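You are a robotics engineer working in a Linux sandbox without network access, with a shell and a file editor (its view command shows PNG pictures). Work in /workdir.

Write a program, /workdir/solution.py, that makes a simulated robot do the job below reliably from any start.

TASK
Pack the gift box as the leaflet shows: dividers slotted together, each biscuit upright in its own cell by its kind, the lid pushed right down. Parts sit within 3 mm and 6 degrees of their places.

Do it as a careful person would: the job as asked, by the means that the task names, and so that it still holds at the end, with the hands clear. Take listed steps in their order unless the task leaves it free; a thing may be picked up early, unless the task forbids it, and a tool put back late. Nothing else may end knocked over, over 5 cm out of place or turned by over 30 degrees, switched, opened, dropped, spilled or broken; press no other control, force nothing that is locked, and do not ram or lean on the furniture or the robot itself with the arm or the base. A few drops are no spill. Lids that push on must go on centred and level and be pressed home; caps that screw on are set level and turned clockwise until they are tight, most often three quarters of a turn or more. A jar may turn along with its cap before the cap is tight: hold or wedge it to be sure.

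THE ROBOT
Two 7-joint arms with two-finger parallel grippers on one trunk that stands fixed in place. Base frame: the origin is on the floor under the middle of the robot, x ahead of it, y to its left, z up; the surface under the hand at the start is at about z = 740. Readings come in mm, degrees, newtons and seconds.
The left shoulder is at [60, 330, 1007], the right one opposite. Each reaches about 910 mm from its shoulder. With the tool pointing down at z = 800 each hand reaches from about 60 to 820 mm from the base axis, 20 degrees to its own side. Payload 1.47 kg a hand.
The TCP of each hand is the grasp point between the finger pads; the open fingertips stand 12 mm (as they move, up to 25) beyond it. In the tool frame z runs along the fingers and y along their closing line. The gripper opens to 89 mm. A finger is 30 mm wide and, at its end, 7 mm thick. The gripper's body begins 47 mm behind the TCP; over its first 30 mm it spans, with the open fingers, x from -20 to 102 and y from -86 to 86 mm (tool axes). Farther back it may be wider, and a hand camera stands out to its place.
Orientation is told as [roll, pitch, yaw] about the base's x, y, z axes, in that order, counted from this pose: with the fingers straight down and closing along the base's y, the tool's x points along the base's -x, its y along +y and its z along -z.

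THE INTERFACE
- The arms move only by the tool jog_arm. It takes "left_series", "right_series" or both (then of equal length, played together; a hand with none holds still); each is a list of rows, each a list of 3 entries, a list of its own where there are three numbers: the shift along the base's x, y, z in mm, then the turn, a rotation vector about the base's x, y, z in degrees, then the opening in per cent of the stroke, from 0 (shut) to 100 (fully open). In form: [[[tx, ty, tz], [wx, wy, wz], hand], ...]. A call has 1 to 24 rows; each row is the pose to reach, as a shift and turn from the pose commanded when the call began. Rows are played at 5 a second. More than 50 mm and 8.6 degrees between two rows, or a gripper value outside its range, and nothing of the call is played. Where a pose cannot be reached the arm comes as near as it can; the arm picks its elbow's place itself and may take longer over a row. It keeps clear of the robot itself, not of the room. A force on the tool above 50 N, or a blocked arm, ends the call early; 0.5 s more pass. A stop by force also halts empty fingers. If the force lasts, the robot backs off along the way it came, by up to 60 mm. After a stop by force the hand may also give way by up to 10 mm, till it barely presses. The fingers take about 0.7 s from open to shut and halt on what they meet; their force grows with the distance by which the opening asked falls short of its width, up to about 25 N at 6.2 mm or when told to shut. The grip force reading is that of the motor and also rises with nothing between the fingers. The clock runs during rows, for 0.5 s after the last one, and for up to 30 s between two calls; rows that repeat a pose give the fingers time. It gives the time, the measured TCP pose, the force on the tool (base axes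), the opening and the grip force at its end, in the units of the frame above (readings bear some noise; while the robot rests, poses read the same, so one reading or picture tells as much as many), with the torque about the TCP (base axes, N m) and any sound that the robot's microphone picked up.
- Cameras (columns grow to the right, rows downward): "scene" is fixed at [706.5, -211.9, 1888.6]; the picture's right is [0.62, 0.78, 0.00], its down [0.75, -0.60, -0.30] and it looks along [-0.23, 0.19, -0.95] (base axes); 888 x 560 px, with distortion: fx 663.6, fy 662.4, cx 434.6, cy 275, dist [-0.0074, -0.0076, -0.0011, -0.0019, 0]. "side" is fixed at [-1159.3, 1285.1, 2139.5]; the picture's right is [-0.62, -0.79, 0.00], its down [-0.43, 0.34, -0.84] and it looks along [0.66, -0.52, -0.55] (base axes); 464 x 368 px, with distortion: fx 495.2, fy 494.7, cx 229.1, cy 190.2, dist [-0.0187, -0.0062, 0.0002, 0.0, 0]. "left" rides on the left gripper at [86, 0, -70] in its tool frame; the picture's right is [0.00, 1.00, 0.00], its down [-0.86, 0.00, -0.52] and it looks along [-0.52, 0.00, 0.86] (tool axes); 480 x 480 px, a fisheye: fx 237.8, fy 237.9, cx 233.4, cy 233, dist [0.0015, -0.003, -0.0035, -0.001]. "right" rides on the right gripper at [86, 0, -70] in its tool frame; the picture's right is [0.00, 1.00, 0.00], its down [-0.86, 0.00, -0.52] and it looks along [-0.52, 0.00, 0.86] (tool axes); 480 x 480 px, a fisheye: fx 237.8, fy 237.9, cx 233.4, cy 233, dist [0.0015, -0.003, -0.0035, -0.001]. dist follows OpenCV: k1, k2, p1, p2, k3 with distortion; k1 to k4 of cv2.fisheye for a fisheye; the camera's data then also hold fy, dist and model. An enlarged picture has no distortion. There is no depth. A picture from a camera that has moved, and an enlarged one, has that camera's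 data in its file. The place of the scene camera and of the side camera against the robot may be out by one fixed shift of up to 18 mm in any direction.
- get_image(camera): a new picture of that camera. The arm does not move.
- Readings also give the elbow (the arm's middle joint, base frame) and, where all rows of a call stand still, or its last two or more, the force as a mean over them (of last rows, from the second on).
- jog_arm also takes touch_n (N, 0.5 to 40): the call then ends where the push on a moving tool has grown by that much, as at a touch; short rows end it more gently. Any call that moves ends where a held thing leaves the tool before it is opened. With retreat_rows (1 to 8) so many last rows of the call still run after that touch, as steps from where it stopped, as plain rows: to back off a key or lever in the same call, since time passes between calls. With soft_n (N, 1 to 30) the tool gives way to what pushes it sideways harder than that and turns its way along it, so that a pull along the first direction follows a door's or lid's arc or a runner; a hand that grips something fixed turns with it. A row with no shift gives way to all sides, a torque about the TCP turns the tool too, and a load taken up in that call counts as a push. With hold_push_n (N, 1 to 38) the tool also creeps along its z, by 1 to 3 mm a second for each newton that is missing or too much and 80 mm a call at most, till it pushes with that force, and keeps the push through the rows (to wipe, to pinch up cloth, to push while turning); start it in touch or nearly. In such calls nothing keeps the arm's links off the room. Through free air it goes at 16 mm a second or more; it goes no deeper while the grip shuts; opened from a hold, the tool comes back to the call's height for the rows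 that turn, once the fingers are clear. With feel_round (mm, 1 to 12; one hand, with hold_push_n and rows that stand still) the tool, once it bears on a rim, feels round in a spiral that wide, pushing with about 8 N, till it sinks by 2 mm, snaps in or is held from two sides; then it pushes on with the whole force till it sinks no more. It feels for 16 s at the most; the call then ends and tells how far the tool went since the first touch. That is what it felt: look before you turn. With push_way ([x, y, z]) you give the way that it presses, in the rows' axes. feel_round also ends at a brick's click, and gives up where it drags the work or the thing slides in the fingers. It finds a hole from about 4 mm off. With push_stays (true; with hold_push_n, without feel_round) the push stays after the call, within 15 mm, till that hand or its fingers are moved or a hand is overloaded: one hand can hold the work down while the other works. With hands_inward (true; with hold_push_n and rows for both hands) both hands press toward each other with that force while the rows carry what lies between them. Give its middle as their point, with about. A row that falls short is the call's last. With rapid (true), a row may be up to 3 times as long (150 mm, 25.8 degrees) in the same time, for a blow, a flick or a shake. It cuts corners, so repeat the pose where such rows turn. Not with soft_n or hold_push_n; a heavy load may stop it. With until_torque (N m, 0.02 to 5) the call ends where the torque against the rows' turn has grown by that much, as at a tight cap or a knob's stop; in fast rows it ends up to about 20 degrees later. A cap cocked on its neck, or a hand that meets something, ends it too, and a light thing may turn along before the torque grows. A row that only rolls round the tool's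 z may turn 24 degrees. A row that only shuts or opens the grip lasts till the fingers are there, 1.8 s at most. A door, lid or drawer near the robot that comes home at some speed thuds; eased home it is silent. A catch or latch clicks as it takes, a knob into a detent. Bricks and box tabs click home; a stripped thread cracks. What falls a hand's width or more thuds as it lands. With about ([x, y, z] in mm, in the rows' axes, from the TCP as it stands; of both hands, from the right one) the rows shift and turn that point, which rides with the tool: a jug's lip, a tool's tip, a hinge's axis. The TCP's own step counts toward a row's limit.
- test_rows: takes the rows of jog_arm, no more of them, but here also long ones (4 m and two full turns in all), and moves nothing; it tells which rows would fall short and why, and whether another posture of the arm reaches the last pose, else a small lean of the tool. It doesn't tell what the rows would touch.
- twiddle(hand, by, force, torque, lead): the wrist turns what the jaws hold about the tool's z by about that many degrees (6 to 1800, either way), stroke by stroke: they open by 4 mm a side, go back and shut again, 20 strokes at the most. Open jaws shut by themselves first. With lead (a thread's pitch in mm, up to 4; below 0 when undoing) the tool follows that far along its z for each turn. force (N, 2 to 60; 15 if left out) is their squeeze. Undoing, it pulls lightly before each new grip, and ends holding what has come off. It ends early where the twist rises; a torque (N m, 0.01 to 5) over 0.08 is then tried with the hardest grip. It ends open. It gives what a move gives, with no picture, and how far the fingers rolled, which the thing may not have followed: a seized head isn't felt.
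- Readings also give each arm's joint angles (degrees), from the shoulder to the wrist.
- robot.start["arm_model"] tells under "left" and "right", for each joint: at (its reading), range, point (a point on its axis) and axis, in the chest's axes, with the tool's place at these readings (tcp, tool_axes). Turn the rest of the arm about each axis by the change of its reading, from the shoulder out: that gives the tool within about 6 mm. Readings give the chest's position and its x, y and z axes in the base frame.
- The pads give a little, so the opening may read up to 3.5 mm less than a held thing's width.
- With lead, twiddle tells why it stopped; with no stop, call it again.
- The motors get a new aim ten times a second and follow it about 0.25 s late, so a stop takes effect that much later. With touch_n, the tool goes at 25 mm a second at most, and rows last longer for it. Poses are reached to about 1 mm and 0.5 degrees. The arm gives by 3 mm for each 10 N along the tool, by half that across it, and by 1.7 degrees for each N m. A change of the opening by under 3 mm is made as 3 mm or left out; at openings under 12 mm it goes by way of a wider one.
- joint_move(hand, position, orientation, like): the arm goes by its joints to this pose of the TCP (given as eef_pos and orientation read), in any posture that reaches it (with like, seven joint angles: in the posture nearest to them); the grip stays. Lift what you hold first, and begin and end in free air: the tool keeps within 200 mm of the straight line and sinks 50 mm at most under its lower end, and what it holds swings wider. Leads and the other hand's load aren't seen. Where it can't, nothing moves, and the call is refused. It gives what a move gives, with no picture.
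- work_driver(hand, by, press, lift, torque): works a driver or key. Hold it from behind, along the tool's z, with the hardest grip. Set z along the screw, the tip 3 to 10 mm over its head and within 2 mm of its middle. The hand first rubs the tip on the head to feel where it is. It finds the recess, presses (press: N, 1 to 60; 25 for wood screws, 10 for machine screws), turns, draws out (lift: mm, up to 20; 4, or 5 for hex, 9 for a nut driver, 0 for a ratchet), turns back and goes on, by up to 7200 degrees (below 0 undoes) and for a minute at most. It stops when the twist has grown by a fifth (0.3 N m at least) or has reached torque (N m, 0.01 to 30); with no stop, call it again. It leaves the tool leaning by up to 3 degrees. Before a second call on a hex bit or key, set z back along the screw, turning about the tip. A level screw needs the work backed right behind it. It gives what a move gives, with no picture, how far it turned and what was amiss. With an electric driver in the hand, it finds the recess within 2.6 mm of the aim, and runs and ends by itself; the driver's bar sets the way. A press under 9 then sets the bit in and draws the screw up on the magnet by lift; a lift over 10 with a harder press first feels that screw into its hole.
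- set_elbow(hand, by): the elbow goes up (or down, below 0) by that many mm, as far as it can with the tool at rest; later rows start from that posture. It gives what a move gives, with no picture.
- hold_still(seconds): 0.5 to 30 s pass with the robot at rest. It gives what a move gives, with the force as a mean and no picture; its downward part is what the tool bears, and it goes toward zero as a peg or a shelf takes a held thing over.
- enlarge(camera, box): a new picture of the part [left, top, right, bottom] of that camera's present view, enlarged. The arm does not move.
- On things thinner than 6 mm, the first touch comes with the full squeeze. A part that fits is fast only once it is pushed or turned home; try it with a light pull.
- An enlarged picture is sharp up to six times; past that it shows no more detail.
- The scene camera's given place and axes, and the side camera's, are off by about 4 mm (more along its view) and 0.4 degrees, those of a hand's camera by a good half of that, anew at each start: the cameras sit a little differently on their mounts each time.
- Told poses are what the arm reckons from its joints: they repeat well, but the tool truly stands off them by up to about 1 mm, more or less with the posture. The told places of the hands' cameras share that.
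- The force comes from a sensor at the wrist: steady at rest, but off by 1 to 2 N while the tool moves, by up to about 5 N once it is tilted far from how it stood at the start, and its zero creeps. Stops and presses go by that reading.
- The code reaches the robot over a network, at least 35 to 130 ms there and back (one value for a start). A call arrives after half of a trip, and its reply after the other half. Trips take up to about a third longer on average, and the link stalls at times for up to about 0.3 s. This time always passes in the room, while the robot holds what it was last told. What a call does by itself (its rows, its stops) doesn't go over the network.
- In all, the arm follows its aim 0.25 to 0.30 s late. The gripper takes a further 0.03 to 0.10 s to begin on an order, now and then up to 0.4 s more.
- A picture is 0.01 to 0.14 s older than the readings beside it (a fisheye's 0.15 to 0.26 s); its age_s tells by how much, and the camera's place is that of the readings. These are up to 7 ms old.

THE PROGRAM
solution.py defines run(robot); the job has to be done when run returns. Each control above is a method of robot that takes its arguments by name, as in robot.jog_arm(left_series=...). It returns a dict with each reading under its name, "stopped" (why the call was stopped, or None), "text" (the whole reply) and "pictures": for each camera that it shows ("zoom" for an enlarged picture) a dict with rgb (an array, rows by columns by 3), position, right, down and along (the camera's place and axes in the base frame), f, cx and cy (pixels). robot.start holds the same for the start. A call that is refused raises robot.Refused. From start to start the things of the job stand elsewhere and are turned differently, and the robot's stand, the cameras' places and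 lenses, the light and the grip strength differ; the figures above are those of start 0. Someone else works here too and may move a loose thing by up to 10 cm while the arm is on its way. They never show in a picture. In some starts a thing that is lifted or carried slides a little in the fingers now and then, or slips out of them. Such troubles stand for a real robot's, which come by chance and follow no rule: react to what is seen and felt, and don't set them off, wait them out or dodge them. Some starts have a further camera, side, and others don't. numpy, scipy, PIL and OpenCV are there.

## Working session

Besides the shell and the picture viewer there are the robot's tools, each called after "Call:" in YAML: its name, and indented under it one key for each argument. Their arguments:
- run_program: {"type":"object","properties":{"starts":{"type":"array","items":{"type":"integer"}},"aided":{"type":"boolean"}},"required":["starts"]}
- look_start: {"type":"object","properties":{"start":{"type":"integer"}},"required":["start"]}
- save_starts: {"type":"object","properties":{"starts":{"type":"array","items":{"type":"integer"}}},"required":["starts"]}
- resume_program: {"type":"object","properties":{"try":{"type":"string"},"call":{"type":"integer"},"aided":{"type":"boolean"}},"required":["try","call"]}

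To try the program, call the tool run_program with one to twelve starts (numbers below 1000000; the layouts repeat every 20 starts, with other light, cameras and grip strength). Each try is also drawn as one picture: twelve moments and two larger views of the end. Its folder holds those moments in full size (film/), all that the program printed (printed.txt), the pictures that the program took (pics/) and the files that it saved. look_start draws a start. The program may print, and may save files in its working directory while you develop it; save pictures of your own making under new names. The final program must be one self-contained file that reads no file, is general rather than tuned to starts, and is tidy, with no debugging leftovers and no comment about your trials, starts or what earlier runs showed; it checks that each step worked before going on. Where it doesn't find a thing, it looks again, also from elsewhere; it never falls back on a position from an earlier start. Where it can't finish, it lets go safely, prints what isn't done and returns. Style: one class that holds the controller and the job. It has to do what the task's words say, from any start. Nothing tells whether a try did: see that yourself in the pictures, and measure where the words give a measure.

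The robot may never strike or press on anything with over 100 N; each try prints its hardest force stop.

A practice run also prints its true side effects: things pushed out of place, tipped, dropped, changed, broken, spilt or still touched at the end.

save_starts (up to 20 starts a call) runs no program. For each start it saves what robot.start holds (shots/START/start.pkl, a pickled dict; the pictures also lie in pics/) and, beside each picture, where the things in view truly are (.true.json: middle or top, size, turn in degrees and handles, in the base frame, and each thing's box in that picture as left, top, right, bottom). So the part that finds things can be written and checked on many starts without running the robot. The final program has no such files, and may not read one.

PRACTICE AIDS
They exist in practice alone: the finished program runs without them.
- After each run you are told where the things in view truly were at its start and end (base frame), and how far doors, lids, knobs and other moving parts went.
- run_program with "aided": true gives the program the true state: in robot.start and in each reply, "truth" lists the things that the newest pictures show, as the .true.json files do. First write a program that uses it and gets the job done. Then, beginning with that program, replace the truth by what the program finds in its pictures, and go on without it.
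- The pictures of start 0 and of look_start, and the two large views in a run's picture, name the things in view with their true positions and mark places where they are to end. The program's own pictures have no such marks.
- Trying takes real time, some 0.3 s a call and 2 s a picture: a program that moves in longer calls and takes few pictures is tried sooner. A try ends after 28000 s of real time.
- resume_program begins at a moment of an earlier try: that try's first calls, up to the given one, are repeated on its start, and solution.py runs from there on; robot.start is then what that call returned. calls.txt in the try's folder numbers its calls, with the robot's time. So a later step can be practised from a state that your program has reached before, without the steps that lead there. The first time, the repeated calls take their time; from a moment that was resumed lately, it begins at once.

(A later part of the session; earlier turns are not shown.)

```bash
cd /workdir; ls; ls src dev; wc -l src/*; cat dev/build.sh
```

```text
__pycache__
dev
pics
runs
shots
solution.py
src
start0
v
dev:
ba_box.py
ba_lid.py
base.py
base2.py
build.sh
collect_tail.py
held.py
lab.py
mont.py
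mounts.pkl
moved.py
pk.py
placed.py
rect.py
st53.py
t1.py
t2.py
t3.py
t4.py
t5.py
t6.py
t7.py
t8.py
tail.py
vis0.py
x_grip.py
x_noop.py
x_nudge.py

src:
a_geometry.py
b_pictures.py
c_shapes.py
d_biscuits.py
g_packer.py
  144 src/a_geometry.py
   72 src/b_pictures.py
  247 src/c_shapes.py
  119 src/d_biscuits.py
  597 src/g_packer.py
 1179 total
#!/bin/bash
# build.sh final | dev [extra file]
cd /workdir
if [ "$1" = final ]; then cat src/[a-z]_*.py > solution.py; else cat src/[a-z]_*.py dev/tail.py $2 > solution.py; fi
python3 -m py_compile solution.py && wc -l solution.py
```

```bash
cd /workdir; cat src/a_geometry.py src/b_*.py
```

```text
"""Packs the biscuit gift box: dividers, biscuits, lid. Lengths are in mm, angles in degrees."""
from contextlib import suppress
from itertools import chain
from types import SimpleNamespace

import cv2
import numpy as np
from scipy.optimize import least_squares
from scipy.spatial.transform import Rotation

# The robot.
SIDE = {'left': 1, 'right': -1}
OTHER = {'left': 'right', 'right': 'left'}
STROKE = 88.8
TOOL_DOWN = np.diag([-1.0, 1.0, -1.0])
CAMERA_PLACE = (86, 0, -70)
CAMERA_AXES = np.column_stack([[0, 1, 0], [-0.8561, 0, -0.5168], [-0.5168, 0, 0.8561]])
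UP = np.array([0.0, 0.0, 1.0])

# The work.
TABLE = 740.0
TRAY = TABLE + 10
BOX = np.array([106.0, 80.5, 42.0])  # half length, half width, height
WALL = 3.0
FLOOR = TABLE + 4
RIM = TABLE + BOX[2]
LID = np.array([110.3, 84.8, 23.0])
WINDOW = np.array([93.15, 67.65])
DIVIDER_HEIGHT = 24.0
DIVIDER_THICKNESS = 2.6
LONG, SHORT = 204.0, 153.0
BISCUIT_HALF_HEIGHT = 16.0
LEAFLET, LEAFLET_LEAN = (425, 300), 28

# The leaflet, in its order and in the box's frame. Dividers: length, x, y, turn.
DIVIDERS = [(LONG, 0, 25.5, 0), (LONG, 0, -25.5, 0),
            (SHORT, 0, 0, 90), (SHORT, 51, 0, 90), (SHORT, -51, 0, 90)]
CELLS = {'chocolate': [(76.5, 51), (76.5, -51), (-76.5, 51), (-76.5, -51)],
         'vanilla': [(76.5, 0), (-76.5, 0), (25.5, 51), (-25.5, -51)],
         'pistachio': [(-25.5, 51), (25.5, -51), (25.5, 0), (-25.5, 0)]}


# ---------------------------------------------------------------- geometry

def pose(place=(0, 0, 0), axes=np.eye(3)):
    result = np.eye(4)
    result[:3, :3], result[:3, 3] = axes, place
    return result


def twist(x=0, y=0, z=0, about_x=0, about_y=0, about_z=0):
    """A shift and a turn (rotation vector) as a pose."""
    return pose((x, y, z), Rotation.from_rotvec([about_x, about_y, about_z], degrees=True).as_matrix())


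def level(x, y, z, yaw=0):
    return twist(x, y, z, 0, 0, yaw)


def downward(x, y, z, yaw):
    """The pose of a tool that points straight down."""
    return level(x, y, z, yaw) @ pose(axes=TOOL_DOWN)


def inverse(frame):
    return pose(-frame[:3, :3].T @ frame[:3, 3], frame[:3, :3].T)


def apply(frame, points):
    return np.asarray(points, float) @ frame[:3, :3].T + frame[:3, 3]


def raised(frame, by):
    return level(0, 0, by) @ frame


def unit(vectors):
    vectors = np.asarray(vectors, float)
    return vectors / (np.linalg.norm(vectors, axis=-1, keepdims=True) + 1e-12)


def wrap(angle, period=360):
    return (angle + period / 2) % period - period / 2


def heading(frame):
    """How far a frame is turned about the vertical, its tilt aside."""
    _, _, z, w = Rotation.from_matrix(frame[:3, :3]).as_quat()
    return wrap(2 * np.degrees(np.arctan2(z, w)))


def tool_yaw(tool):
    return heading(tool @ pose(axes=TOOL_DOWN))


def standing_on(place, axis):
    """A frame at a place whose z is this axis."""
    across = unit(np.cross(axis, (1, 0.01, 0.1)))
    return pose(place, np.column_stack([np.cross(across, axis), across, axis]))


def turn_between(start, end):
    return Rotation.from_matrix(end[:3, :3] @ start[:3, :3].T).as_rotvec(degrees=True)


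def angle_between(a, b):
    return np.degrees(np.arccos(np.clip(unit(a) @ unit(b), -1, 1)))


def near(a, b, distance, angle):
    return np.linalg.norm(a[:3, 3] - b[:3, 3]) < distance and np.linalg.norm(turn_between(a, b)) < angle


def apart(a, b):
    """The distance between two points, seen from above."""
    return np.hypot(a[0] - b[0], a[1] - b[1])


def azimuth(hand, place):
    return np.degrees(np.arctan2(place[1] - 330 * SIDE[hand], place[0] - 60))


def wrist_angle(hand, tool):
    """The last joint's angle when the tool points downward and the elbow is up."""
    return wrap(SIDE[hand] * (180 + tool_yaw(tool) - azimuth(hand, tool[:3, 3])))


def overreach(hand, tool):
    """By how much a pose lies beyond the arm's easy reach."""
    x, y, z = apply(inverse(tool), (60, 330 * SIDE[hand], 1007))
    return max(np.hypot(np.hypot(x, y) - 76, z + 247) - 632, 0)


def sweep(hand, start, goal, wrist_now, step):
    """Poses on the straight way to a goal; they spin the way that keeps the wrist off its stop."""
    wrist = wrist_angle(hand, goal) - wrist_now
    swing = azimuth(hand, goal[:3, 3]) - azimuth(hand, start[:3, 3]) + SIDE[hand] * wrist
    spin = swing + wrap(tool_yaw(goal) - tool_yaw(start) - swing)
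    spun = level(0, 0, 0, spin) @ start
    lean = spun[:3, :3].T @ turn_between(spun, goal)
    shift = goal[:3, 3] - start[:3, 3]
    count = int(max(np.linalg.norm(shift) / step, (abs(spin) + np.linalg.norm(lean)) / 8.3)) + 1
    return [pose(start[:3, 3] + shift * share, (level(0, 0, 0, spin * share) @ start @ twist(0, 0, 0, *lean * share))[:3, :3])
            for share in np.arange(1, count + 1) / count]


# ---------------------------------------------------------------- pictures

def fingertip(opening):
    """How far the fingertips stand beyond the TCP."""
    return np.interp(opening, [0, 22, 42, 53, 67, 89], [24.4, 25.1, 23.8, 22.4, 19.4, 12.2])


def make_view(picture, tool, opening, mount):
    """A hand camera's picture with its geometry; mount corrects the camera's told pose."""
    axes = Rotation.from_matrix(np.column_stack([picture['right'], picture['down'], picture['along']]))
    told = pose(picture['position'], axes.as_matrix())
    view = SimpleNamespace(told=told, camera=told @ mount, tool=tool, opening=opening,
                           rgb=cv2.GaussianBlur(picture['rgb'].astype(np.float32), (0, 0), 0.6),
                           focal=np.array([picture['f'], picture['fy']]),
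                           centre=np.array([picture['cx'], picture['cy']]), lens=picture['dist'])
    view.eye = view.camera[:3, 3]
    free = np.zeros(view.rgb.shape[:2], np.uint8)
    cv2.circle(free, tuple(np.int32(view.centre)), 250, 1, -1)
    free[int(view.centre[1]) + 130:] = 0
    tip, half = fingertip(opening), opening / 2
    for side in (1, -1):
        for part in (((tip, 8), (tip - 38, 13)), ((tip - 36, 22), (-47, max(22, 58 - half)))):
            corners = [(x, side * (half + y), z) for x in (-15, 16) for z, thick in part for y in (0, thick)]
            cv2.fillConvexPoly(free, cv2.convexHull(np.int32(project(view, apply(tool, corners)) + 0.5)), 0)
    view.free = free.astype(np.float32)
    return view


def lens_factor(view, angle):
    return np.polyval([*view.lens[::-1], 1], angle ** 2)


def project(view, points):
    local = apply(inverse(view.camera), points)
    radius = np.linalg.norm(local[..., :2], axis=-1) + 1e-9
    angle = np.minimum(np.arctan2(radius, local[..., 2]), 1.35)
    return local[..., :2] * (angle * lens_factor(view, angle) / radius)[..., None] * view.focal + view.centre


def sight(view, pixels):
    """The unit rays through these pixels, in the base frame."""
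    flat = (pixels - view.centre) / view.focal
    angle = bent = np.linalg.norm(flat, axis=-1) + 1e-12
    for _ in range(4):
        angle = bent / lens_factor(view, angle)
    local = np.concatenate([flat * (np.sin(angle) / bent)[..., None], np.cos(angle)[..., None]], -1)
    return local @ view.camera[:3, :3].T


def sample(image, pixels):
    pixels = np.asarray(pixels, np.float32)
    values = cv2.remap(image, pixels.reshape(-1, pixels.shape[-2], 2), None, cv2.INTER_LINEAR)
    return values.reshape(pixels.shape[:-1] + image.shape[2:])


def colours(rgb):
    """Brightness, warmth (blue to red) and tint (green to magenta), all as logarithms.

    Shade and the light's colour move the first two, but hardly the tint."""
    red, green, blue = np.moveaxis(np.log(rgb + 6), -1, 0)
    return np.stack([(red + green + blue) / 3, red - blue, red + blue - 2 * green], -1)


def plan(view, height, middle, reach, grain):
    """The picture laid out on a level plane: its points, their colours and which are seen."""
    steps = np.arange(-reach, reach + grain / 2, grain)
    x, y = np.meshgrid(middle[0] + steps, middle[1] + steps)
    points = np.dstack([x, y, np.full_like(x, height)])
    pixels = project(view, points)
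    return points, colours(sample(view.rgb, pixels)), sample(view.free, pixels) > 0.99
```

```bash
cd /workdir; cat src/c_shapes.py src/d_biscuits.py
```

```text
# ---------------------------------------------------------------- box, lid, dividers, leaflet

def shape(half_length, half_width, profile, tint):
    """An oblong thing; profile lists its side's corners as (inset, height), tint is +1 for magenta, -1 for yellow."""
    return SimpleNamespace(half=(half_length, half_width), profile=profile, tint=tint)


BOX_SHAPE = shape(*BOX[:2], [(0, 0), (0, BOX[2] - 1.7), (1, BOX[2])], 1)
LID_SHAPE = shape(*LID[:2], [(0, 0), (0, LID[2])], 1)


def divider_shape(length, standing=True):
    width, height = (DIVIDER_THICKNESS, DIVIDER_HEIGHT)[::1 if standing else -1]
    return shape(length / 2, width / 2, [(0, 0), (0, height)], -1)


def outline(form, eye):
    """Points on a shape's silhouette, each with the way along it and the way out, in the shape's frame."""
    points, along, outward = [], [], []
    for axis in (0, 1):
        out, way = np.eye(3)[axis], np.eye(3)[1 - axis]
        reach = max(form.half[1 - axis] - 7, 0.4)
        for sign in (1, -1):
            inset, height = max(form.profile,
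                                key=lambda p: (form.half[axis] - p[0] - sign * eye[axis]) / (eye[2] - p[1]))
            for step in np.linspace(-reach, reach, max(int(reach / 1.5), 5)):
                points.append(sign * out * (form.half[axis] - inset) + way * step + UP * height)
                along.append(way)
                outward.append(sign * out)
    return np.array(points), np.array(along), np.array(outward)


def trace(view, form, frame, reach):
    """Seeks the step in tint within reach pixels of each point of a shape's silhouette."""
    points, along, outward = outline(form, apply(inverse(frame), view.eye))
    pixels = project(view, apply(frame, points))
    tangent = unit(project(view, apply(frame, points + along)) - pixels)
    normal = tangent[:, ::-1] * [-1, 1]
    normal *= np.sign(np.sum((project(view, apply(frame, points + outward)) - pixels) * normal, 1))[:, None]
    steps = np.arange(-reach - 2, reach + 2.01, 0.25)
    lines = pixels[:, None] + normal[:, None] * steps[:, None]
    rgb = np.mean([sample(view.rgb, lines + tangent[:, None] * side) for side in (-0.6, 0, 0.6)], 0)
    tint = np.maximum(form.tint * colours(rgb)[..., 2], -0.12)
    ink = form.tint * rgb @ [1, -2, 1]
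    steps, drop, slope = steps[8:-8], tint[:, 2:-14] - tint[:, 14:-2], ink[:, 5:-11] - ink[:, 11:-5]
    coarse = np.argmax(drop * (1 - 0.4 * (steps / reach) ** 2), 1)
    fine = np.argmax(np.where(np.abs(steps - steps[coarse, None]) <= 1.5, slope, 0), 1).clip(2, len(steps) - 3)
    index = np.arange(len(points))
    before, peak, after = (slope[index, fine + k] for k in (-2, 0, 2))
    offset = steps[fine] + 0.5 * np.clip(0.5 * (before - after) / np.minimum(before - 2 * peak + after, -1e-6), -1, 1)
    seen = np.min([sample(view.free, pixels + normal * k) for k in (-2, 0, 2.5)], 0) > 0.5
    found = seen & (drop[index, coarse] > (0.25 if form.tint > 0 else 0.12)) & (peak >= np.maximum(before, after))
    return SimpleNamespace(points=points[found], along=along[found], outward=outward[found], seen=outward[seen],
                           rays=sight(view, pixels + normal * offset[:, None])[found] @ view.camera[:3, :3])


def misfit(edges, camera, frame):
    """By how many pixels the traced edges miss the shape."""
    local = inverse(camera) @ frame
    planes = unit(np.cross(apply(local, edges.points), edges.along @ local[:3, :3].T))
    return 238 * np.sum(planes * edges.rays, 1)


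def tamed(errors):
    """Errors in pixels, shrunk where they are large, so that stray edges count for little."""
    return 0.5 * np.arcsinh(errors / 0.5)


def side_shares(traces, errors):
    """For each side (+x, -x, +y, -y) of a fitted shape: how many points are in sight and how many fit."""
    sides = np.array([[1, 0, 0], [-1, 0, 0], [0, 1, 0], [0, -1, 0]]).T
    seen = np.vstack([t.seen for t in traces])
    fitting = np.vstack([t.outward for t in traces])[np.abs(errors) < tamed(1.2)]
    return np.sum(seen @ sides > 0.5, 0), np.sum(fitting @ sides > 0.5, 0)


def fit_shape(views, form, frame, spread, reaches=(8, 4, 2)):
    """Fits a shape to its edges. spread tells how far it may be off in each of its own six freedoms.

    Returns its frame, or None where the pictures don't bear it out."""
    spread = np.array(spread, float)
    free = np.flatnonzero(spread)
    change = np.zeros(6)

    def errors(values):
        change[free] = values
        moved = frame @ twist(*change)
        return np.concatenate([tamed(misfit(t, v.camera, moved)) for t, v in zip(traces, views)] + [values / spread[free]])

    for reach in reaches:
        traces = [trace(view, form, frame @ twist(*change), reach) for view in views]
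        result = least_squares(errors, change[free])
        change[free] = result.x
    seen, fitting = side_shares(traces, result.fun[:-len(free)])
    ends_missing = spread[0] and fitting[:2].sum() < max(2, 0.3 * seen[:2].sum())
    if ends_missing or fitting.sum() < 0.4 * seen.sum() or fitting[2:].sum() < 15:
        return None
    return frame @ twist(*change)


def fit_mount(views, box):
    """Finds how the camera sits on the hand from views of the box; returns that, the box and the misfit."""
    values = np.zeros(9)

    def unpack(x):
        return twist(*x[:6]), box @ level(x[6], x[7], 0, x[8])

    def errors(x):
        mount, frame = unpack(x)
        return np.concatenate([misfit(t, v.told @ mount, frame) for t, v in zip(traces, views)]
                              + [x[:3] / 2, x[3:6] / 0.1])

    for reach in (9, 4, 2):
        mount, frame = unpack(values)
        for view in views:
            view.camera = view.told @ mount
        traces = [trace(view, BOX_SHAPE, frame, reach) for view in views]
        values = least_squares(errors, values, loss='soft_l1', f_scale=0.3).x
    mount, frame = unpack(values)
    share = min(np.sum(np.abs(misfit(t, v.told @ mount, frame)) < 1) / max(len(t.seen), 1) for t, v in zip(traces, views))
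    return mount, frame, share


def ramp(values, low, high):
    return np.clip((values - low) / (high - low), 0, 1)


def seek_frame(view, lid):
    """Finds the box, or the lid, which looks like it but has a ribbon, anywhere in a view."""
    form, base = (LID_SHAPE, TRAY) if lid else (BOX_SHAPE, TABLE)
    top, band, grain = form.profile[-1][1], 16 if lid else 4, 3
    magenta = 0
    for height, weight in ((top - 1, 0.6), (top - 6 if lid else 8, 0.4)):
        points, colour, seen = plan(view, base + height, view.eye, 450, grain)
        magenta = magenta + weight * np.where(seen, ramp(colour[..., 2], 0.15, 0.5), 0.4)
    x, y = np.meshgrid(*[np.arange(-48, 49) * grain] * 2)
    candidates = []
    for yaw in range(0, 180, 3):
        local = apply(level(0, 0, 0, -yaw), np.dstack([x, y, 0 * x]))
        ring = np.abs(np.max(np.abs(local[..., :2]) - form.half, -1) + band / 2) < band / 2
        score = cv2.matchTemplate(np.float32(magenta), np.float32(ring / ring.sum()), cv2.TM_CCORR)
        for _ in range(2):
            _, best, _, (column, row) = cv2.minMaxLoc(score)
            candidates.append((best, *points[row + 48, column + 48, :2], yaw))
            cv2.circle(score, (column, row), 40, 0, -1)
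    tried = []
    for best, x, y, yaw in sorted(candidates, reverse=True):
        if best < 0.55 or len(tried) == 5:
            break
        if any(apart((x, y), other) < 12 and abs(wrap(yaw - other[2], 180)) < 5 for other in tried):
            continue
        tried.append((x, y, yaw))
        frame = fit_shape([view], form, level(x, y, base, yaw), (20, 20, 10, 3 * lid, 3 * lid, 10))
        if frame is not None and ribboned(view, form, frame) == lid and (lid or abs(frame[2, 3] - TABLE) < 7):
            return frame
    return None


def ribboned(view, form, frame):
    """Whether a ribbon crosses the long sides near their middle."""
    spots = [(x, side * (form.half[1] - 2), form.profile[-1][1]) for side in (1, -1) for x in range(-30, 31, 2)]
    pixels = project(view, apply(frame, spots))
    return bool(np.sum((colours(sample(view.rgb, pixels))[:, 2] < 0) & (sample(view.free, pixels) > 0.5)) >= 4)


def within(frame, half, points, margin=0):
    """Which points lie over an oblong."""
    return np.all(np.abs(apply(inverse(frame), points)[..., :2]) < np.add(half[:2], margin), -1)


def blobs(mask, points, least):
    """The points of each patch of a plan that has at least so many of them."""
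    count, labels, stats, _ = cv2.connectedComponentsWithStats(np.uint8(mask))
    return [points[labels == k] for k in range(1, count) if stats[k, cv2.CC_STAT_AREA] >= least]


def seek_strips(view, height):
    """Yellow strips as long as a divider: their length, their width and their frame at that height."""
    points, colour, seen = plan(view, height, view.eye, 330, 1.5)
    strips = []
    for patch in blobs(seen & (colour[..., 2] < -0.14), points, 150):
        (x, y), (length, width), yaw = cv2.minAreaRect(np.float32(patch[:, :2]))
        if width > length:
            length, width, yaw = width, length, yaw + 90
        for kind in (LONG, SHORT):
            if abs(length / kind - 1) < 0.13 and width < 36:
                strips.append((kind, width, level(x, y, height, yaw)))
    return strips


def seek_leaflet(views, box):
    """Points all over the leaflet, which leans back from the longest near edge of the largest white patch."""
    paper = False
    for view in views:
        points, colour, seen = plan(view, TABLE + 1, box[:3, 3], 560, 3)
        wood = np.median(colour[seen & within(box, BOX, points, 60) & ~within(box, BOX, points, 20)], 0)
        white = colour[..., 0] - wood[0] - 0.6 * (colour[..., 1] - wood[1])
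        paper = paper | (seen & (white > 0.55) & (np.abs(colour[..., 2]) < 0.2))
    paper &= ~within(box, BOX, points, 3) & (points[..., 0] > box[0, 3])
    paper = cv2.morphologyEx(np.uint8(paper), cv2.MORPH_OPEN, np.ones((3, 3)))
    patches = blobs(cv2.morphologyEx(paper, cv2.MORPH_CLOSE, np.ones((3, 3))), points, 1500)
    if not patches:
        return None
    hull = cv2.approxPolyDP(cv2.convexHull(np.float32(max(patches, key=len)[:, :2])), 7, True)[:, 0]
    start, end = max(zip(hull, np.roll(hull, -1, 0)), key=lambda edge: edge[0][1] - edge[1][1])
    left_end = level(*start, TABLE, np.degrees(np.arctan2(*(start - end))) * -1)
    across, up = np.meshgrid(np.arange(0, LEAFLET[0] + 1, 12), np.arange(0, LEAFLET[1] + 1, 12))
    lean = np.radians(LEAFLET_LEAN)
    return apply(left_end, np.dstack([up * np.sin(lean), -across, up * np.cos(lean)])).reshape(-1, 3)


def covers(points, eye, place):
    """Whether a sheet, given by points all over it, stands in the line of sight to a place."""
    ray = unit(place - eye)
    return np.linalg.norm(np.cross(points - eye, ray), axis=1).min(initial=1000) < 10


def hide_lid(view, lid):
    """Takes what a lid's frame and ribbon cover out of a view; its window stays."""
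    rows, columns = np.indices(view.free.shape)
    rays = sight(view, np.dstack([columns, rows])) @ lid[:3, :3]
    eye = apply(inverse(lid), view.eye)
    top, bottom = (np.abs(eye + rays * (height - eye[2]) / np.minimum(rays[..., 2:], -1e-3))[..., :2]
                   for height in (LID[2], 0))
    window = np.all(top < WINDOW - 2, -1) & (top[..., 0] > 11) & np.all(bottom < LID[:2] - 6, -1)
    beside = np.any(top > LID[:2] + 2, -1) & np.any(bottom > LID[:2] + 2, -1)
    view.free *= window | beside


def rim_points(frame, half, heights):
    """Points round an oblong at these heights."""
    points = [(a, b) for a in np.linspace(-1, 1, 27) for b in (-1, 1)]
    points += [point[::-1] for point in points]
    return apply(frame, [(a * half[0], b * half[1], z) for a, b in points for z in heights])


def clearance(tool, opening, points):
    """The gap between a hand and the nearest of these points."""
    local = apply(inverse(tool), points)
    local[:, 1] = np.abs(local[:, 1])
    tip, half = fingertip(opening), opening / 2
    blocks = np.array([[(-15, half - 10, tip - 45), (15, half + 12, tip)], [(-20, 0, -47), (20, half + 28, tip - 38)],
                       [(-40, 0, -130), (108, 62, -47)], [(-55, 0, -330), (55, 55, -130)]])
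    gaps = np.maximum(blocks[:, 0] - local[:, None], local[:, None] - blocks[:, 1])
    return np.linalg.norm(np.maximum(gaps, 0), axis=-1).min(initial=1000)


# ---------------------------------------------------------------- biscuits

# A biscuit as rings (radius, height over its middle): the iced top and the paper cup.
ICING = np.array([(19.4, -1.2), (19.5, 4.5), (18.2, 8.2), (14.8, 12.2), (8, 15.2), (0, 16)])
CUP = np.array([(17, -16), (20.6, -1.5)])
AROUND = np.column_stack([f(np.linspace(0, 2 * np.pi, 32, endpoint=False)) for f in (np.cos, np.sin)])
CONTRAST = np.array([2.0, 2.5, 3.5])  # the weights of brightness, warmth and tint
PATCH, PATCH_GRAIN = 60, 0.5


def likeness(colour, kind):
    """How well colours suit a kind's icing, the icing of any kind (None) or the paper 'cup', from 0 to 1."""
    warmth, tint = colour[..., 1], colour[..., 2]
    if kind is None:
        return np.max([likeness(colour, other) for other in CELLS], 0)
    if kind == 'cup':
        return ramp(warmth, 0.5, 0.25) * ramp(np.abs(tint), 0.25, 0.12) * ramp(colour[..., 0], 3.6, 4.2)
    if kind == 'pistachio':
        return ramp(tint, -0.4, -0.65)
    if kind == 'vanilla':
        return ramp(tint, -0.06, -0.16) * ramp(tint, -0.7, -0.55)
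    return ramp(tint, 0.04, 0.12) * ramp(tint, 0.55, 0.4) * ramp(warmth, 0, 0.25)


def seek_biscuits(view, height=TRAY + 18):
    """Round patches of a biscuit's size and colour: (kind, place); the kind is None where only the cup shows."""
    grain = 2
    points, colour, seen = plan(view, height, view.eye, 420, grain)
    smooth, inside = (cv2.GaussianBlur(colour, (0, 0), size / grain) for size in (2, 6))
    rings = [np.roll(smooth, tuple(np.int32(way * 28 / grain)), (0, 1)) for way in AROUND[::2]]
    contrasts = np.sort([np.linalg.norm((inside - ring) * CONTRAST, axis=-1).clip(0, 1.5) for ring in rings], 0)
    score = cv2.GaussianBlur(np.float32(contrasts[:8].mean(0)), (0, 0), 2)
    darker = np.median([ring[..., 0] for ring in rings], 0) - inside[..., 0]
    whole = cv2.erode(np.uint8(seen), cv2.getStructuringElement(cv2.MORPH_ELLIPSE, (19, 19)), borderValue=0) > 0
    found = []
    for row, column in np.argwhere((score > 0.45) & (score == cv2.dilate(score, np.ones((17, 17)))) & whole):
        core = smooth[row - 5:row + 6, column - 5:column + 6]
        likes = {kind: likeness(core, kind).mean() for kind in CELLS}
        likes[None] = likeness(core, 'cup').mean() * (darker[row, column] < -0.25)
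        likes['chocolate'] *= darker[row, column] > -0.35
        kind = max(likes, key=likes.get)
        if likes[kind] > 0.4:
            found.append((kind, points[row, column]))
    return found


def face_on(view, place, kind):
    """The part of a view round a place, as if seen face on."""
    toward = unit(view.eye - place)
    across = unit(np.cross(toward, view.camera[:3, 1]))
    frame = pose(place, np.column_stack([across, np.cross(toward, across), toward]))
    x, y = np.meshgrid(*[np.arange(-PATCH, PATCH, PATCH_GRAIN)] * 2)
    pixels = project(view, apply(frame, np.dstack([x, y, 0 * x])))
    colour = colours(cv2.GaussianBlur(sample(view.rgb, pixels), (0, 0), 0.8))
    smooth = cv2.GaussianBlur(colour, (0, 0), 1.5)
    return SimpleNamespace(frame=frame, distance=np.linalg.norm(view.eye - place), free=sample(view.free, pixels),
                           colour=np.float32(colour * CONTRAST),
                           likes=[np.float32(likeness(smooth, part)) for part in (kind, 'cup')])


def silhouette(patch, rings, places, axes):
    """The outline of a stack of rings in a patch, for many poses at once: poses by directions by 2."""
    places, axes = apply(inverse(patch.frame), places), axes @ patch.frame[:3, :3]
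    ways = np.column_stack([AROUND, np.zeros(len(AROUND))])
    radial = unit(ways - (axes @ ways.T)[..., None] * axes[:, None])
    points = (places[:, None, None] + rings[:, 1:] * axes[:, None, None] + rings[:, :1] * radial[:, :, None])
    flat = points[..., :2] * patch.distance / (patch.distance - points[..., 2:])
    outermost = np.argmax(np.einsum('pkri,ki->pkr', flat, AROUND), -1)
    return np.take_along_axis(flat, outermost[..., None, None], 2)[:, :, 0]


def evidence(patch, places, axes):
    """How well a patch bears out each of many poses of a biscuit; about 1 for a true one."""
    def read(image, points):
        return sample(image, (points + PATCH) / PATCH_GRAIN)

    outlines = [silhouette(patch, rings, places, axes) for rings in (ICING, CUP)]
    facing = axes @ patch.frame[:3, 2]
    total = 0
    for own, other, like, in_front in zip(outlines, outlines[::-1], patch.likes, (facing > 0, facing <= 0)):
        beyond = np.max(own @ AROUND.T - np.sum(other * AROUND, -1)[:, None], -1)
        shown = np.where(in_front[:, None], 1, ramp(beyond, 0.5, 2.5)) * read(patch.free, own)
        step = np.linalg.norm(read(patch.colour, own - AROUND * 1.1) - read(patch.colour, own + AROUND * 1.1), axis=-1)
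        inner, outer = read(like, own - AROUND * 3.5), read(like, own + AROUND * 3.5)
        worth = np.tanh(step) * (0.4 + 0.6 * inner) + 0.25 * (inner - outer) - 0.25
        total = total + np.mean(shown * worth, 1) * np.where(in_front, 1, 0.6)
    return total


def fit_biscuit(views, kind, place, axis, spread, sway, rounds=10):
    """Searches round a pose; spread (3 by 3) scales the random shifts, sway the random turns of the axis."""
    patches = [face_on(view, place, kind) for view in views]
    random = np.random.default_rng(0)
    middle = np.concatenate([place, axis])
    scatter = np.block([[np.asarray(spread), np.zeros((3, 3))], [np.zeros((3, 3)), np.radians(sway) * np.eye(3)]])
    steps = random.standard_normal((300, 6)) @ scatter
    for _ in range(rounds):
        tries = middle + steps
        tries[:, 3:] = unit(tries[:, 3:])
        scores = np.mean([evidence(patch, tries[:, :3], tries[:, 3:]) for patch in patches], 0)
        best = tries[np.argsort(-scores)[:20]]
        steps = random.standard_normal((150, 20)) @ (best - (middle + best.mean(0)) / 2) / np.sqrt(20)
        middle = best.mean(0)
    return SimpleNamespace(kind=kind, place=middle[:3], axis=unit(middle[3:]), score=scores.max())


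def size_up_biscuit(views, rough):
    """The pose of a biscuit from close views: flat on its base or its top, tilted or on its side. None if it's gone."""
    kind = rough.kind
    flat = fit_biscuit(views, kind, rough.place, rough.axis, np.diag([4, 4, 7]), 0)
    free = fit_biscuit(views, kind, flat.place, flat.axis, np.eye(3) * 2, 15, 14)
    if free.score < 0.5:
        starts = [-flat.axis] + [np.append(way, 0) for way in AROUND[::4]]
        free = max([free] + [fit_biscuit(views, kind, flat.place, axis, np.eye(3) * 4, 15, 14) for axis in starts],
                   key=lambda biscuit: biscuit.score)
    best = free if angle_between(free.axis, flat.axis) > 10 and free.score > flat.score + 0.04 else flat
    return best if best.score > 0.35 else None
```

```bash
cd /workdir; sed -n 1,330p src/g_packer.py
```

```text
# ---------------------------------------------------------------- the job

CARRY = 842.0  # the TCP's height at which a held part clears all that lies about
HIGH = 1060.0  # the TCP's height for looking round, above the leaflet
MEETING = (400, 0, 980)  # where a part goes from one hand to the other
STATIONS = {'left': [(470, 300, 90), (600, 400, 60), (340, 420, 110), (500, 120, 90), (680, 260, 60)],
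            'right': [(420, -270, -90), (540, -330, -90), (480, 20, -90), (330, -380, -110), (330, -120, -60)]}

# Grips: the tool's pose in the frame of the part that it holds.
DIVIDER_GRIP = pose((0, 0, 35), TOOL_DOWN)
LID_GRIP = pose((0, 0, 51), TOOL_DOWN)
BISCUIT_GRIP = pose((0, 0, 27.5), TOOL_DOWN)
CUP_GRIP = twist(about_x=180) @ pose((0, 0, 21), TOOL_DOWN)
FLANK_GRIP = twist(about_y=-90) @ pose((0, 0, 19), TOOL_DOWN)
SEATED = FLOOR + BISCUIT_HALF_HEIGHT


class Packer:
    """Drives the two arms through the job."""

    def __init__(self, robot):
        self.robot = robot
        self.now = robot.start
        self.opening = {hand: STROKE for hand in SIDE}
        self.mount = {hand: np.eye(4) for hand in SIDE}
        self.source = None  # the tool's pose when it took up the present part
        self.box = None
        self.leaflet = np.zeros((0, 3))
        self.loose = []  # the places of the loose biscuits last seen
        self.misses = []  # the places where a biscuit could not be measured or taken
        self.empty = [(kind, cell) for kind, cells in CELLS.items() for cell in cells]
        self.to_do = ['dividers', 'biscuits', 'lid']

    def pack(self):
        try:
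            self.get_ready()
            for step in (self.pack_dividers, self.pack_biscuits, self.pack_lid):
                step()
                self.to_do.pop(0)
        except (RuntimeError, self.robot.Refused) as trouble:
            print(f'Not done: {", ".join(self.to_do)} ({trouble}).')
        for hand in SIDE:
            with suppress(RuntimeError, self.robot.Refused):
                self.put_back(hand)
                self.park(hand)

    # ------------------------------------------------------------ moving

    def tool(self, hand):
        turn = Rotation.from_euler('xyz', self.now[hand + '_orientation'], degrees=True)
        return pose(self.now[hand + '_eef_pos'], turn.as_matrix() @ TOOL_DOWN)

    def width(self, hand):
        return self.now[hand + '_grip_width']

    def holds(self, hand, force=2):
        return self.width(hand) > self.opening[hand] + 1.2 and self.now[hand + '_gripper_force'] > force

    def play(self, hand, poses, **options):
        """Runs the tool through these poses; False if it was stopped or fell short."""
        start = self.tool(hand)
        for first in range(0, len(poses), 24):
            batch = poses[first:first + 24]
            rows = [[(goal[:3, 3] - start[:3, 3]).tolist(), turn_between(start, goal).tolist(),
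                     100 * self.opening[hand] / STROKE] for goal in batch]
            self.now = self.robot.jog_arm(**{hand + '_series': rows}, **options)
            start = batch[-1]
            if self.now['stopped'] or not near(self.tool(hand), start, 6, 3):
                return False
        return True

    def way(self, hand, goal, step=45):
        return sweep(hand, self.tool(hand), goal, self.now[hand + '_joint angles'][6], step)

    def move(self, hand, goal, step=45, **options):
        return self.play(hand, self.way(hand, goal, step) + [goal], **options)

    def feel(self, hand, goal, force=4):
        """Moves slowly; False if it touched something on the way."""
        return self.move(hand, goal, 4, touch_n=force)

    def close_in(self, hand, goal):
        """Goes to a grip along the tool's axis, feeling the last of the way."""
        return self.move(hand, goal @ twist(z=-22)) and self.feel(hand, goal)

    def grip(self, hand, opening):
        self.opening[hand] = opening
        self.play(hand, [self.tool(hand)])

    def pinch(self, hand, width):
        """Closes by small steps on a frail thing of about this width, till it is held with 5 to 15 N."""
        for opening in width + np.array([4, -2.5, -5.5, -8.5]):
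            self.grip(hand, opening)
            if self.holds(hand, 5):
                return True
        return False

    def rise(self, hand, height=CARRY):
        below = height - self.tool(hand)[2, 3]
        return below < 3 or self.move(hand, raised(self.tool(hand), below), 25)

    def travel(self, hand, goal):
        """Goes to a pose over the things on the table and round the leaflet. False if its load fell."""
        loaded, other = self.holds(hand), self.tool(OTHER[hand])
        if other[1, 3] * SIDE[hand] > -330 or other[2, 3] < 980:
            self.park(OTHER[hand])
        for _ in range(3):
            arrived = (self.rise(hand, min(CARRY, goal[2, 3]))
                       and all(self.move(hand, stop) for stop in self.stops(hand, goal)))
            if loaded and not self.holds(hand):
                return False
            if arrived:
                return True
            self.rise(hand, 930)
            self.lift_elbow(hand, self.tool(hand))
        raise RuntimeError(f'the {hand} hand cannot get to {goal[:3, 3].round()}')

    def stops(self, hand, goal):
        gaps = [clearance(stop, 60, self.leaflet) for stop in [self.tool(hand)] + self.way(hand, goal, 25)]
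        if min(gaps) >= min(25, gaps[0] - 1, gaps[-1] - 1):
            return [goal]
        front = self.leaflet[:, 0].min() - 110
        return [level(min(front - stop[0, 3], 0), 0, 0) @ stop for stop in (self.tool(hand), goal)] + [goal]

    def park(self, hand):
        self.rise(hand)
        for stop in self.stops(hand, downward(360, 400 * SIDE[hand], 1020, 90 * SIDE[hand])):
            self.move(hand, stop)

    def lift_elbow(self, hand, goal):
        """Goes to a pose by the joints, into the posture with the elbow up. False if it can't."""
        like = [-SIDE[hand] * azimuth(hand, goal[:3, 3]), -10, 0, 125, 0, 70, wrist_angle(hand, goal)]
        turn = Rotation.from_matrix(goal[:3, :3] @ TOOL_DOWN).as_euler('xyz', degrees=True)
        try:
            self.now = self.robot.joint_move(hand=hand, position=goal[:3, 3].tolist(), orientation=turn.tolist(),
                                             like=[float(angle) for angle in like])
        except self.robot.Refused:
            return False
        return True

    def effort(self, hand, tool):
        """What it costs the arm to take a pose: near its limits a lot, else the turn of its wrist."""
        wrist = wrist_angle(hand, tool)
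        return (10 * max(abs(wrist) - 155, 0) + abs(wrist - self.now[hand + '_joint angles'][6]) / 60
                + overreach(hand, raised(tool, max(CARRY - tool[2, 3], 0))))

    def easiest(self, hand, poses, opening, obstacles=()):
        """Of these tool poses the one that keeps clear of things and that the arm takes most easily."""
        points = np.vstack([self.leaflet, *obstacles])
        return min(poses, key=lambda tool: self.effort(hand, tool) - min(clearance(tool, opening, points), 14)
                   - min(clearance(tool, opening, self.leaflet), 40) / 5)

    def either_way(self, hand, frame, grip):
        """A part's frame, or that turned by half a turn, whichever the hand can better hold it in."""
        return self.easiest(hand, [frame @ level(0, 0, 0, turn) @ grip for turn in (0, 180)], 30) @ inverse(grip)

    def lift(self, hand, part, height=CARRY):
        """Lifts a gripped part; returns its frame in the tool's, or None if it stayed behind or fell."""
        self.source = self.tool(hand)
        held = inverse(self.source) @ part
        held[1, 3] = 0
        return held if self.rise(hand, height) and self.holds(hand) else None

    def put_back(self, hand):
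        """Sets down what the hand holds where it came from, or as near there as it gets."""
        if self.holds(hand):
            with suppress(RuntimeError):
                self.travel(hand, raised(self.source, 60))
            self.feel(hand, raised(self.tool(hand), TABLE - self.tool(hand)[2, 3]))
            self.grip(hand, self.width(hand) + 12)
            self.rise(hand)

    def meet(self, giver, held, grips, opening):
        """Holds a part out, and brings the other hand before it for one of these grips; returns that grip."""
        taker, side = OTHER[giver], SIDE[giver]
        lean = angle_between(UP, (held @ grips[0])[:3, 2]) / 2
        wanted = twist(about_x=side * lean)[:3, :3] @ -UP
        offers = [level(*MEETING) @ twist(about_x=-side * lean) @ downward(0, 0, 0, yaw) @ level(*-held[:3, 3])
                  for yaw in (0, 90, 180, 270)]

        def cost(choice):
            take = choice[0] @ held @ choice[1]
            return (10 * angle_between(take[:3, 2], wanted) + abs(wrist_angle(giver, choice[0]))
                    + abs(wrist_angle(taker, take)))

        offer, grip = min(((offer, grip) for offer in offers for grip in grips), key=cost)
        self.opening[taker] = opening
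        if not (self.travel(giver, downward(*offer[:3, 3], tool_yaw(offer))) and self.move(giver, offer)):
            return None
        before = offer @ held @ grip @ twist(z=-45)
        ready = self.move(taker, before @ twist(z=-90)) and self.move(taker, before)
        return grip if ready and self.holds(giver) else None

    def pass_over(self, giver, part, gripped):
        """Ends a meeting: the giver lets go if the other hand has the part. Returns its frame in that tool's."""
        taker = OTHER[giver]
        held = inverse(self.tool(taker)) @ part
        held[1, 3] = 0
        leaver = giver if gripped else taker
        self.grip(leaver, self.width(leaver) + 16)
        self.move(leaver, self.tool(leaver) @ twist(z=-120), 25)
        self.park(leaver)
        return held if self.holds(taker) else None

    # ------------------------------------------------------------ looking

    def look(self, hand):
        picture = self.robot.get_image(camera=hand)['pictures'][hand]
        return make_view(picture, self.tool(hand), self.width(hand), self.mount[hand])

    def look_from(self, hand, goal):
        self.travel(hand, goal)
        return self.look(hand)

    def look_down(self, hand, x, y, yaw):
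        """A view from high above a place. The elbow wanders as the arm works; here it is put up again."""
        goal = downward(x, y, HIGH, yaw) @ twist(-CAMERA_PLACE[0])
        self.travel(hand, goal)
        if abs(self.now[hand + '_joint angles'][2]) > 20:
            self.lift_elbow(hand, goal)
        return self.look(hand)

    def look_round(self, *hands):
        """Views of the table from above, one after the other, each with the hand that took it."""
        for hand in hands:
            for station in STATIONS[hand]:
                yield hand, self.look_down(hand, *station)

    def look_over(self, hand, place, height):
        """A view from nearly straight above a place in the box."""
        poses = [downward(*place[:2], height, heading(self.box) + turn) @ twist(-55) for turn in (0, 90, 180, 270)]
        return self.look_from(hand, self.easiest(hand, poses, 50))

    def get_ready(self):
        for hand in ('right', 'left'):
            for x, y, z, yaw in ((400, 350, 1020, 90), (450, 330, 1060, 60), (400, 400, 1060, 130)):
                if self.lift_elbow(hand, downward(x, y * SIDE[hand], z, yaw * SIDE[hand])):
                    break
        views = [self.look_down('left', 500, 230, 90), self.look_down('right', 500, 40, -90)]
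        self.find_box('right', views[-1])
        leaflet = seek_leaflet(views, self.box)
        if leaflet is not None:
            self.leaflet = leaflet
        for hand in ('left', 'right'):
            self.calibrate(hand)

    def find_box(self, hand, view=None, load=None):
        """Finds the box in this view or else from other places; load is the frame of a lid in the hand."""
        places = [(480, 40), (480, 170 * SIDE[hand]), (480, -130 * SIDE[hand]), (350, 40), (600, 40)]
        for view in chain([view] if view else [], (self.look_down(hand, *place, 90 * SIDE[hand]) for place in places)):
            if load is not None:
                hide_lid(view, view.tool @ load)
            box = seek_frame(view, lid=False)
            if box is not None:
                turn = heading(box) if self.box is None else heading(self.box) + wrap(heading(box) - heading(self.box), 180)
                self.box = level(box[0, 3], box[1, 3], TABLE, turn)
                return
        raise RuntimeError('the box is not to be seen')

    def see_box(self, hand, view):
        """Measures the box anew. False if it has been moved, and had to be found again."""
        box = fit_shape([view], BOX_SHAPE, self.box, (10, 10, 0, 0, 0, 5))
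        if box is None:
            self.find_box(hand, view)
            return False
        stayed = apart(box[:3, 3], self.box[:3, 3]) < 5
        self.box = box
        return stayed

    def view_box(self, hand, spot=(0, 0), height=930):
        """A view from above a spot of the box, with the box measured in it."""
        for _ in range(4):
            view = self.look_over(hand, apply(self.box, (*spot, 0)), height)
            if self.see_box(hand, view):
                return view
        raise RuntimeError('the box cannot be measured')

    def calibrate(self, hand):
        """Measures how the camera sits on the hand, by spinning it over the box at two heights."""
        for _ in range(4):
            x, y = self.box[:2, 3]
            views = [self.look_from(hand, downward(x, y, height, azimuth(hand, (x, y)) + 180 + SIDE[hand] * wrist))
                     for wrist, height in ((-135, 960), (-45, 865), (45, 960), (135, 865))]
            mount, box, share = fit_mount(views, self.box)
            if share > 0.6:
                self.mount[hand], self.box = mount, box
                return
            self.find_box(hand)
        raise RuntimeError(f'the {hand} camera cannot be measured')

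    # ------------------------------------------------------------ dividers

    def pack_dividers(self):
        for length, x, y, turn in DIVIDERS:
            slot = level(x, y, FLOOR - TABLE, turn)
            for _ in range(6):
                held = self.fetch_divider('right', length)
                if held is not None and self.insert_divider('right', length, held, slot):
                    break
            else:
                raise RuntimeError('a divider does not go in')

    def fetch_divider(self, hand, length):
        """Takes a divider of this length; returns its frame in the tool's, or None."""
        self.opening[hand] = 50
        for _, view in self.look_round(hand):
            strips = [frame for kind, _, frame in seek_strips(view, TRAY + DIVIDER_HEIGHT)
                      if kind == length and not within(self.box, BOX, frame[:3, 3])]
            for strip in sorted(strips, key=lambda frame: apart(frame[:3, 3], view.eye)):
                frame = fit_shape([view], divider_shape(length), raised(strip, -DIVIDER_HEIGHT), (10, 10, 0, 0, 0, 5))
                if frame is not None:
                    return self.take_divider(hand, length, frame)
        raise RuntimeError('a divider is not to be seen')

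    def take_divider(self, hand, length, frame):
        frame = self.either_way(hand, frame, DIVIDER_GRIP)
        self.opening[hand] = 20
        view = self.look_from(hand, frame @ DIVIDER_GRIP @ twist(length / 2 - 30 - CAMERA_PLACE[0], 0, -45))
        frame = fit_shape([view], divider_shape(length), frame, (10, 10, 0, 0, 0, 5))
        if frame is None:
            return None
        if self.move(hand, raised(frame @ DIVIDER_GRIP, 40)) and self.close_in(hand, frame @ DIVIDER_GRIP):
            self.grip(hand, 0)
        if not self.holds(hand) or self.width(hand) > 5:
            self.grip(hand, 20)
            return None
        return self.lift(hand, pose(frame[:3, 3], self.tool(hand)[:3, :3] @ TOOL_DOWN))
```

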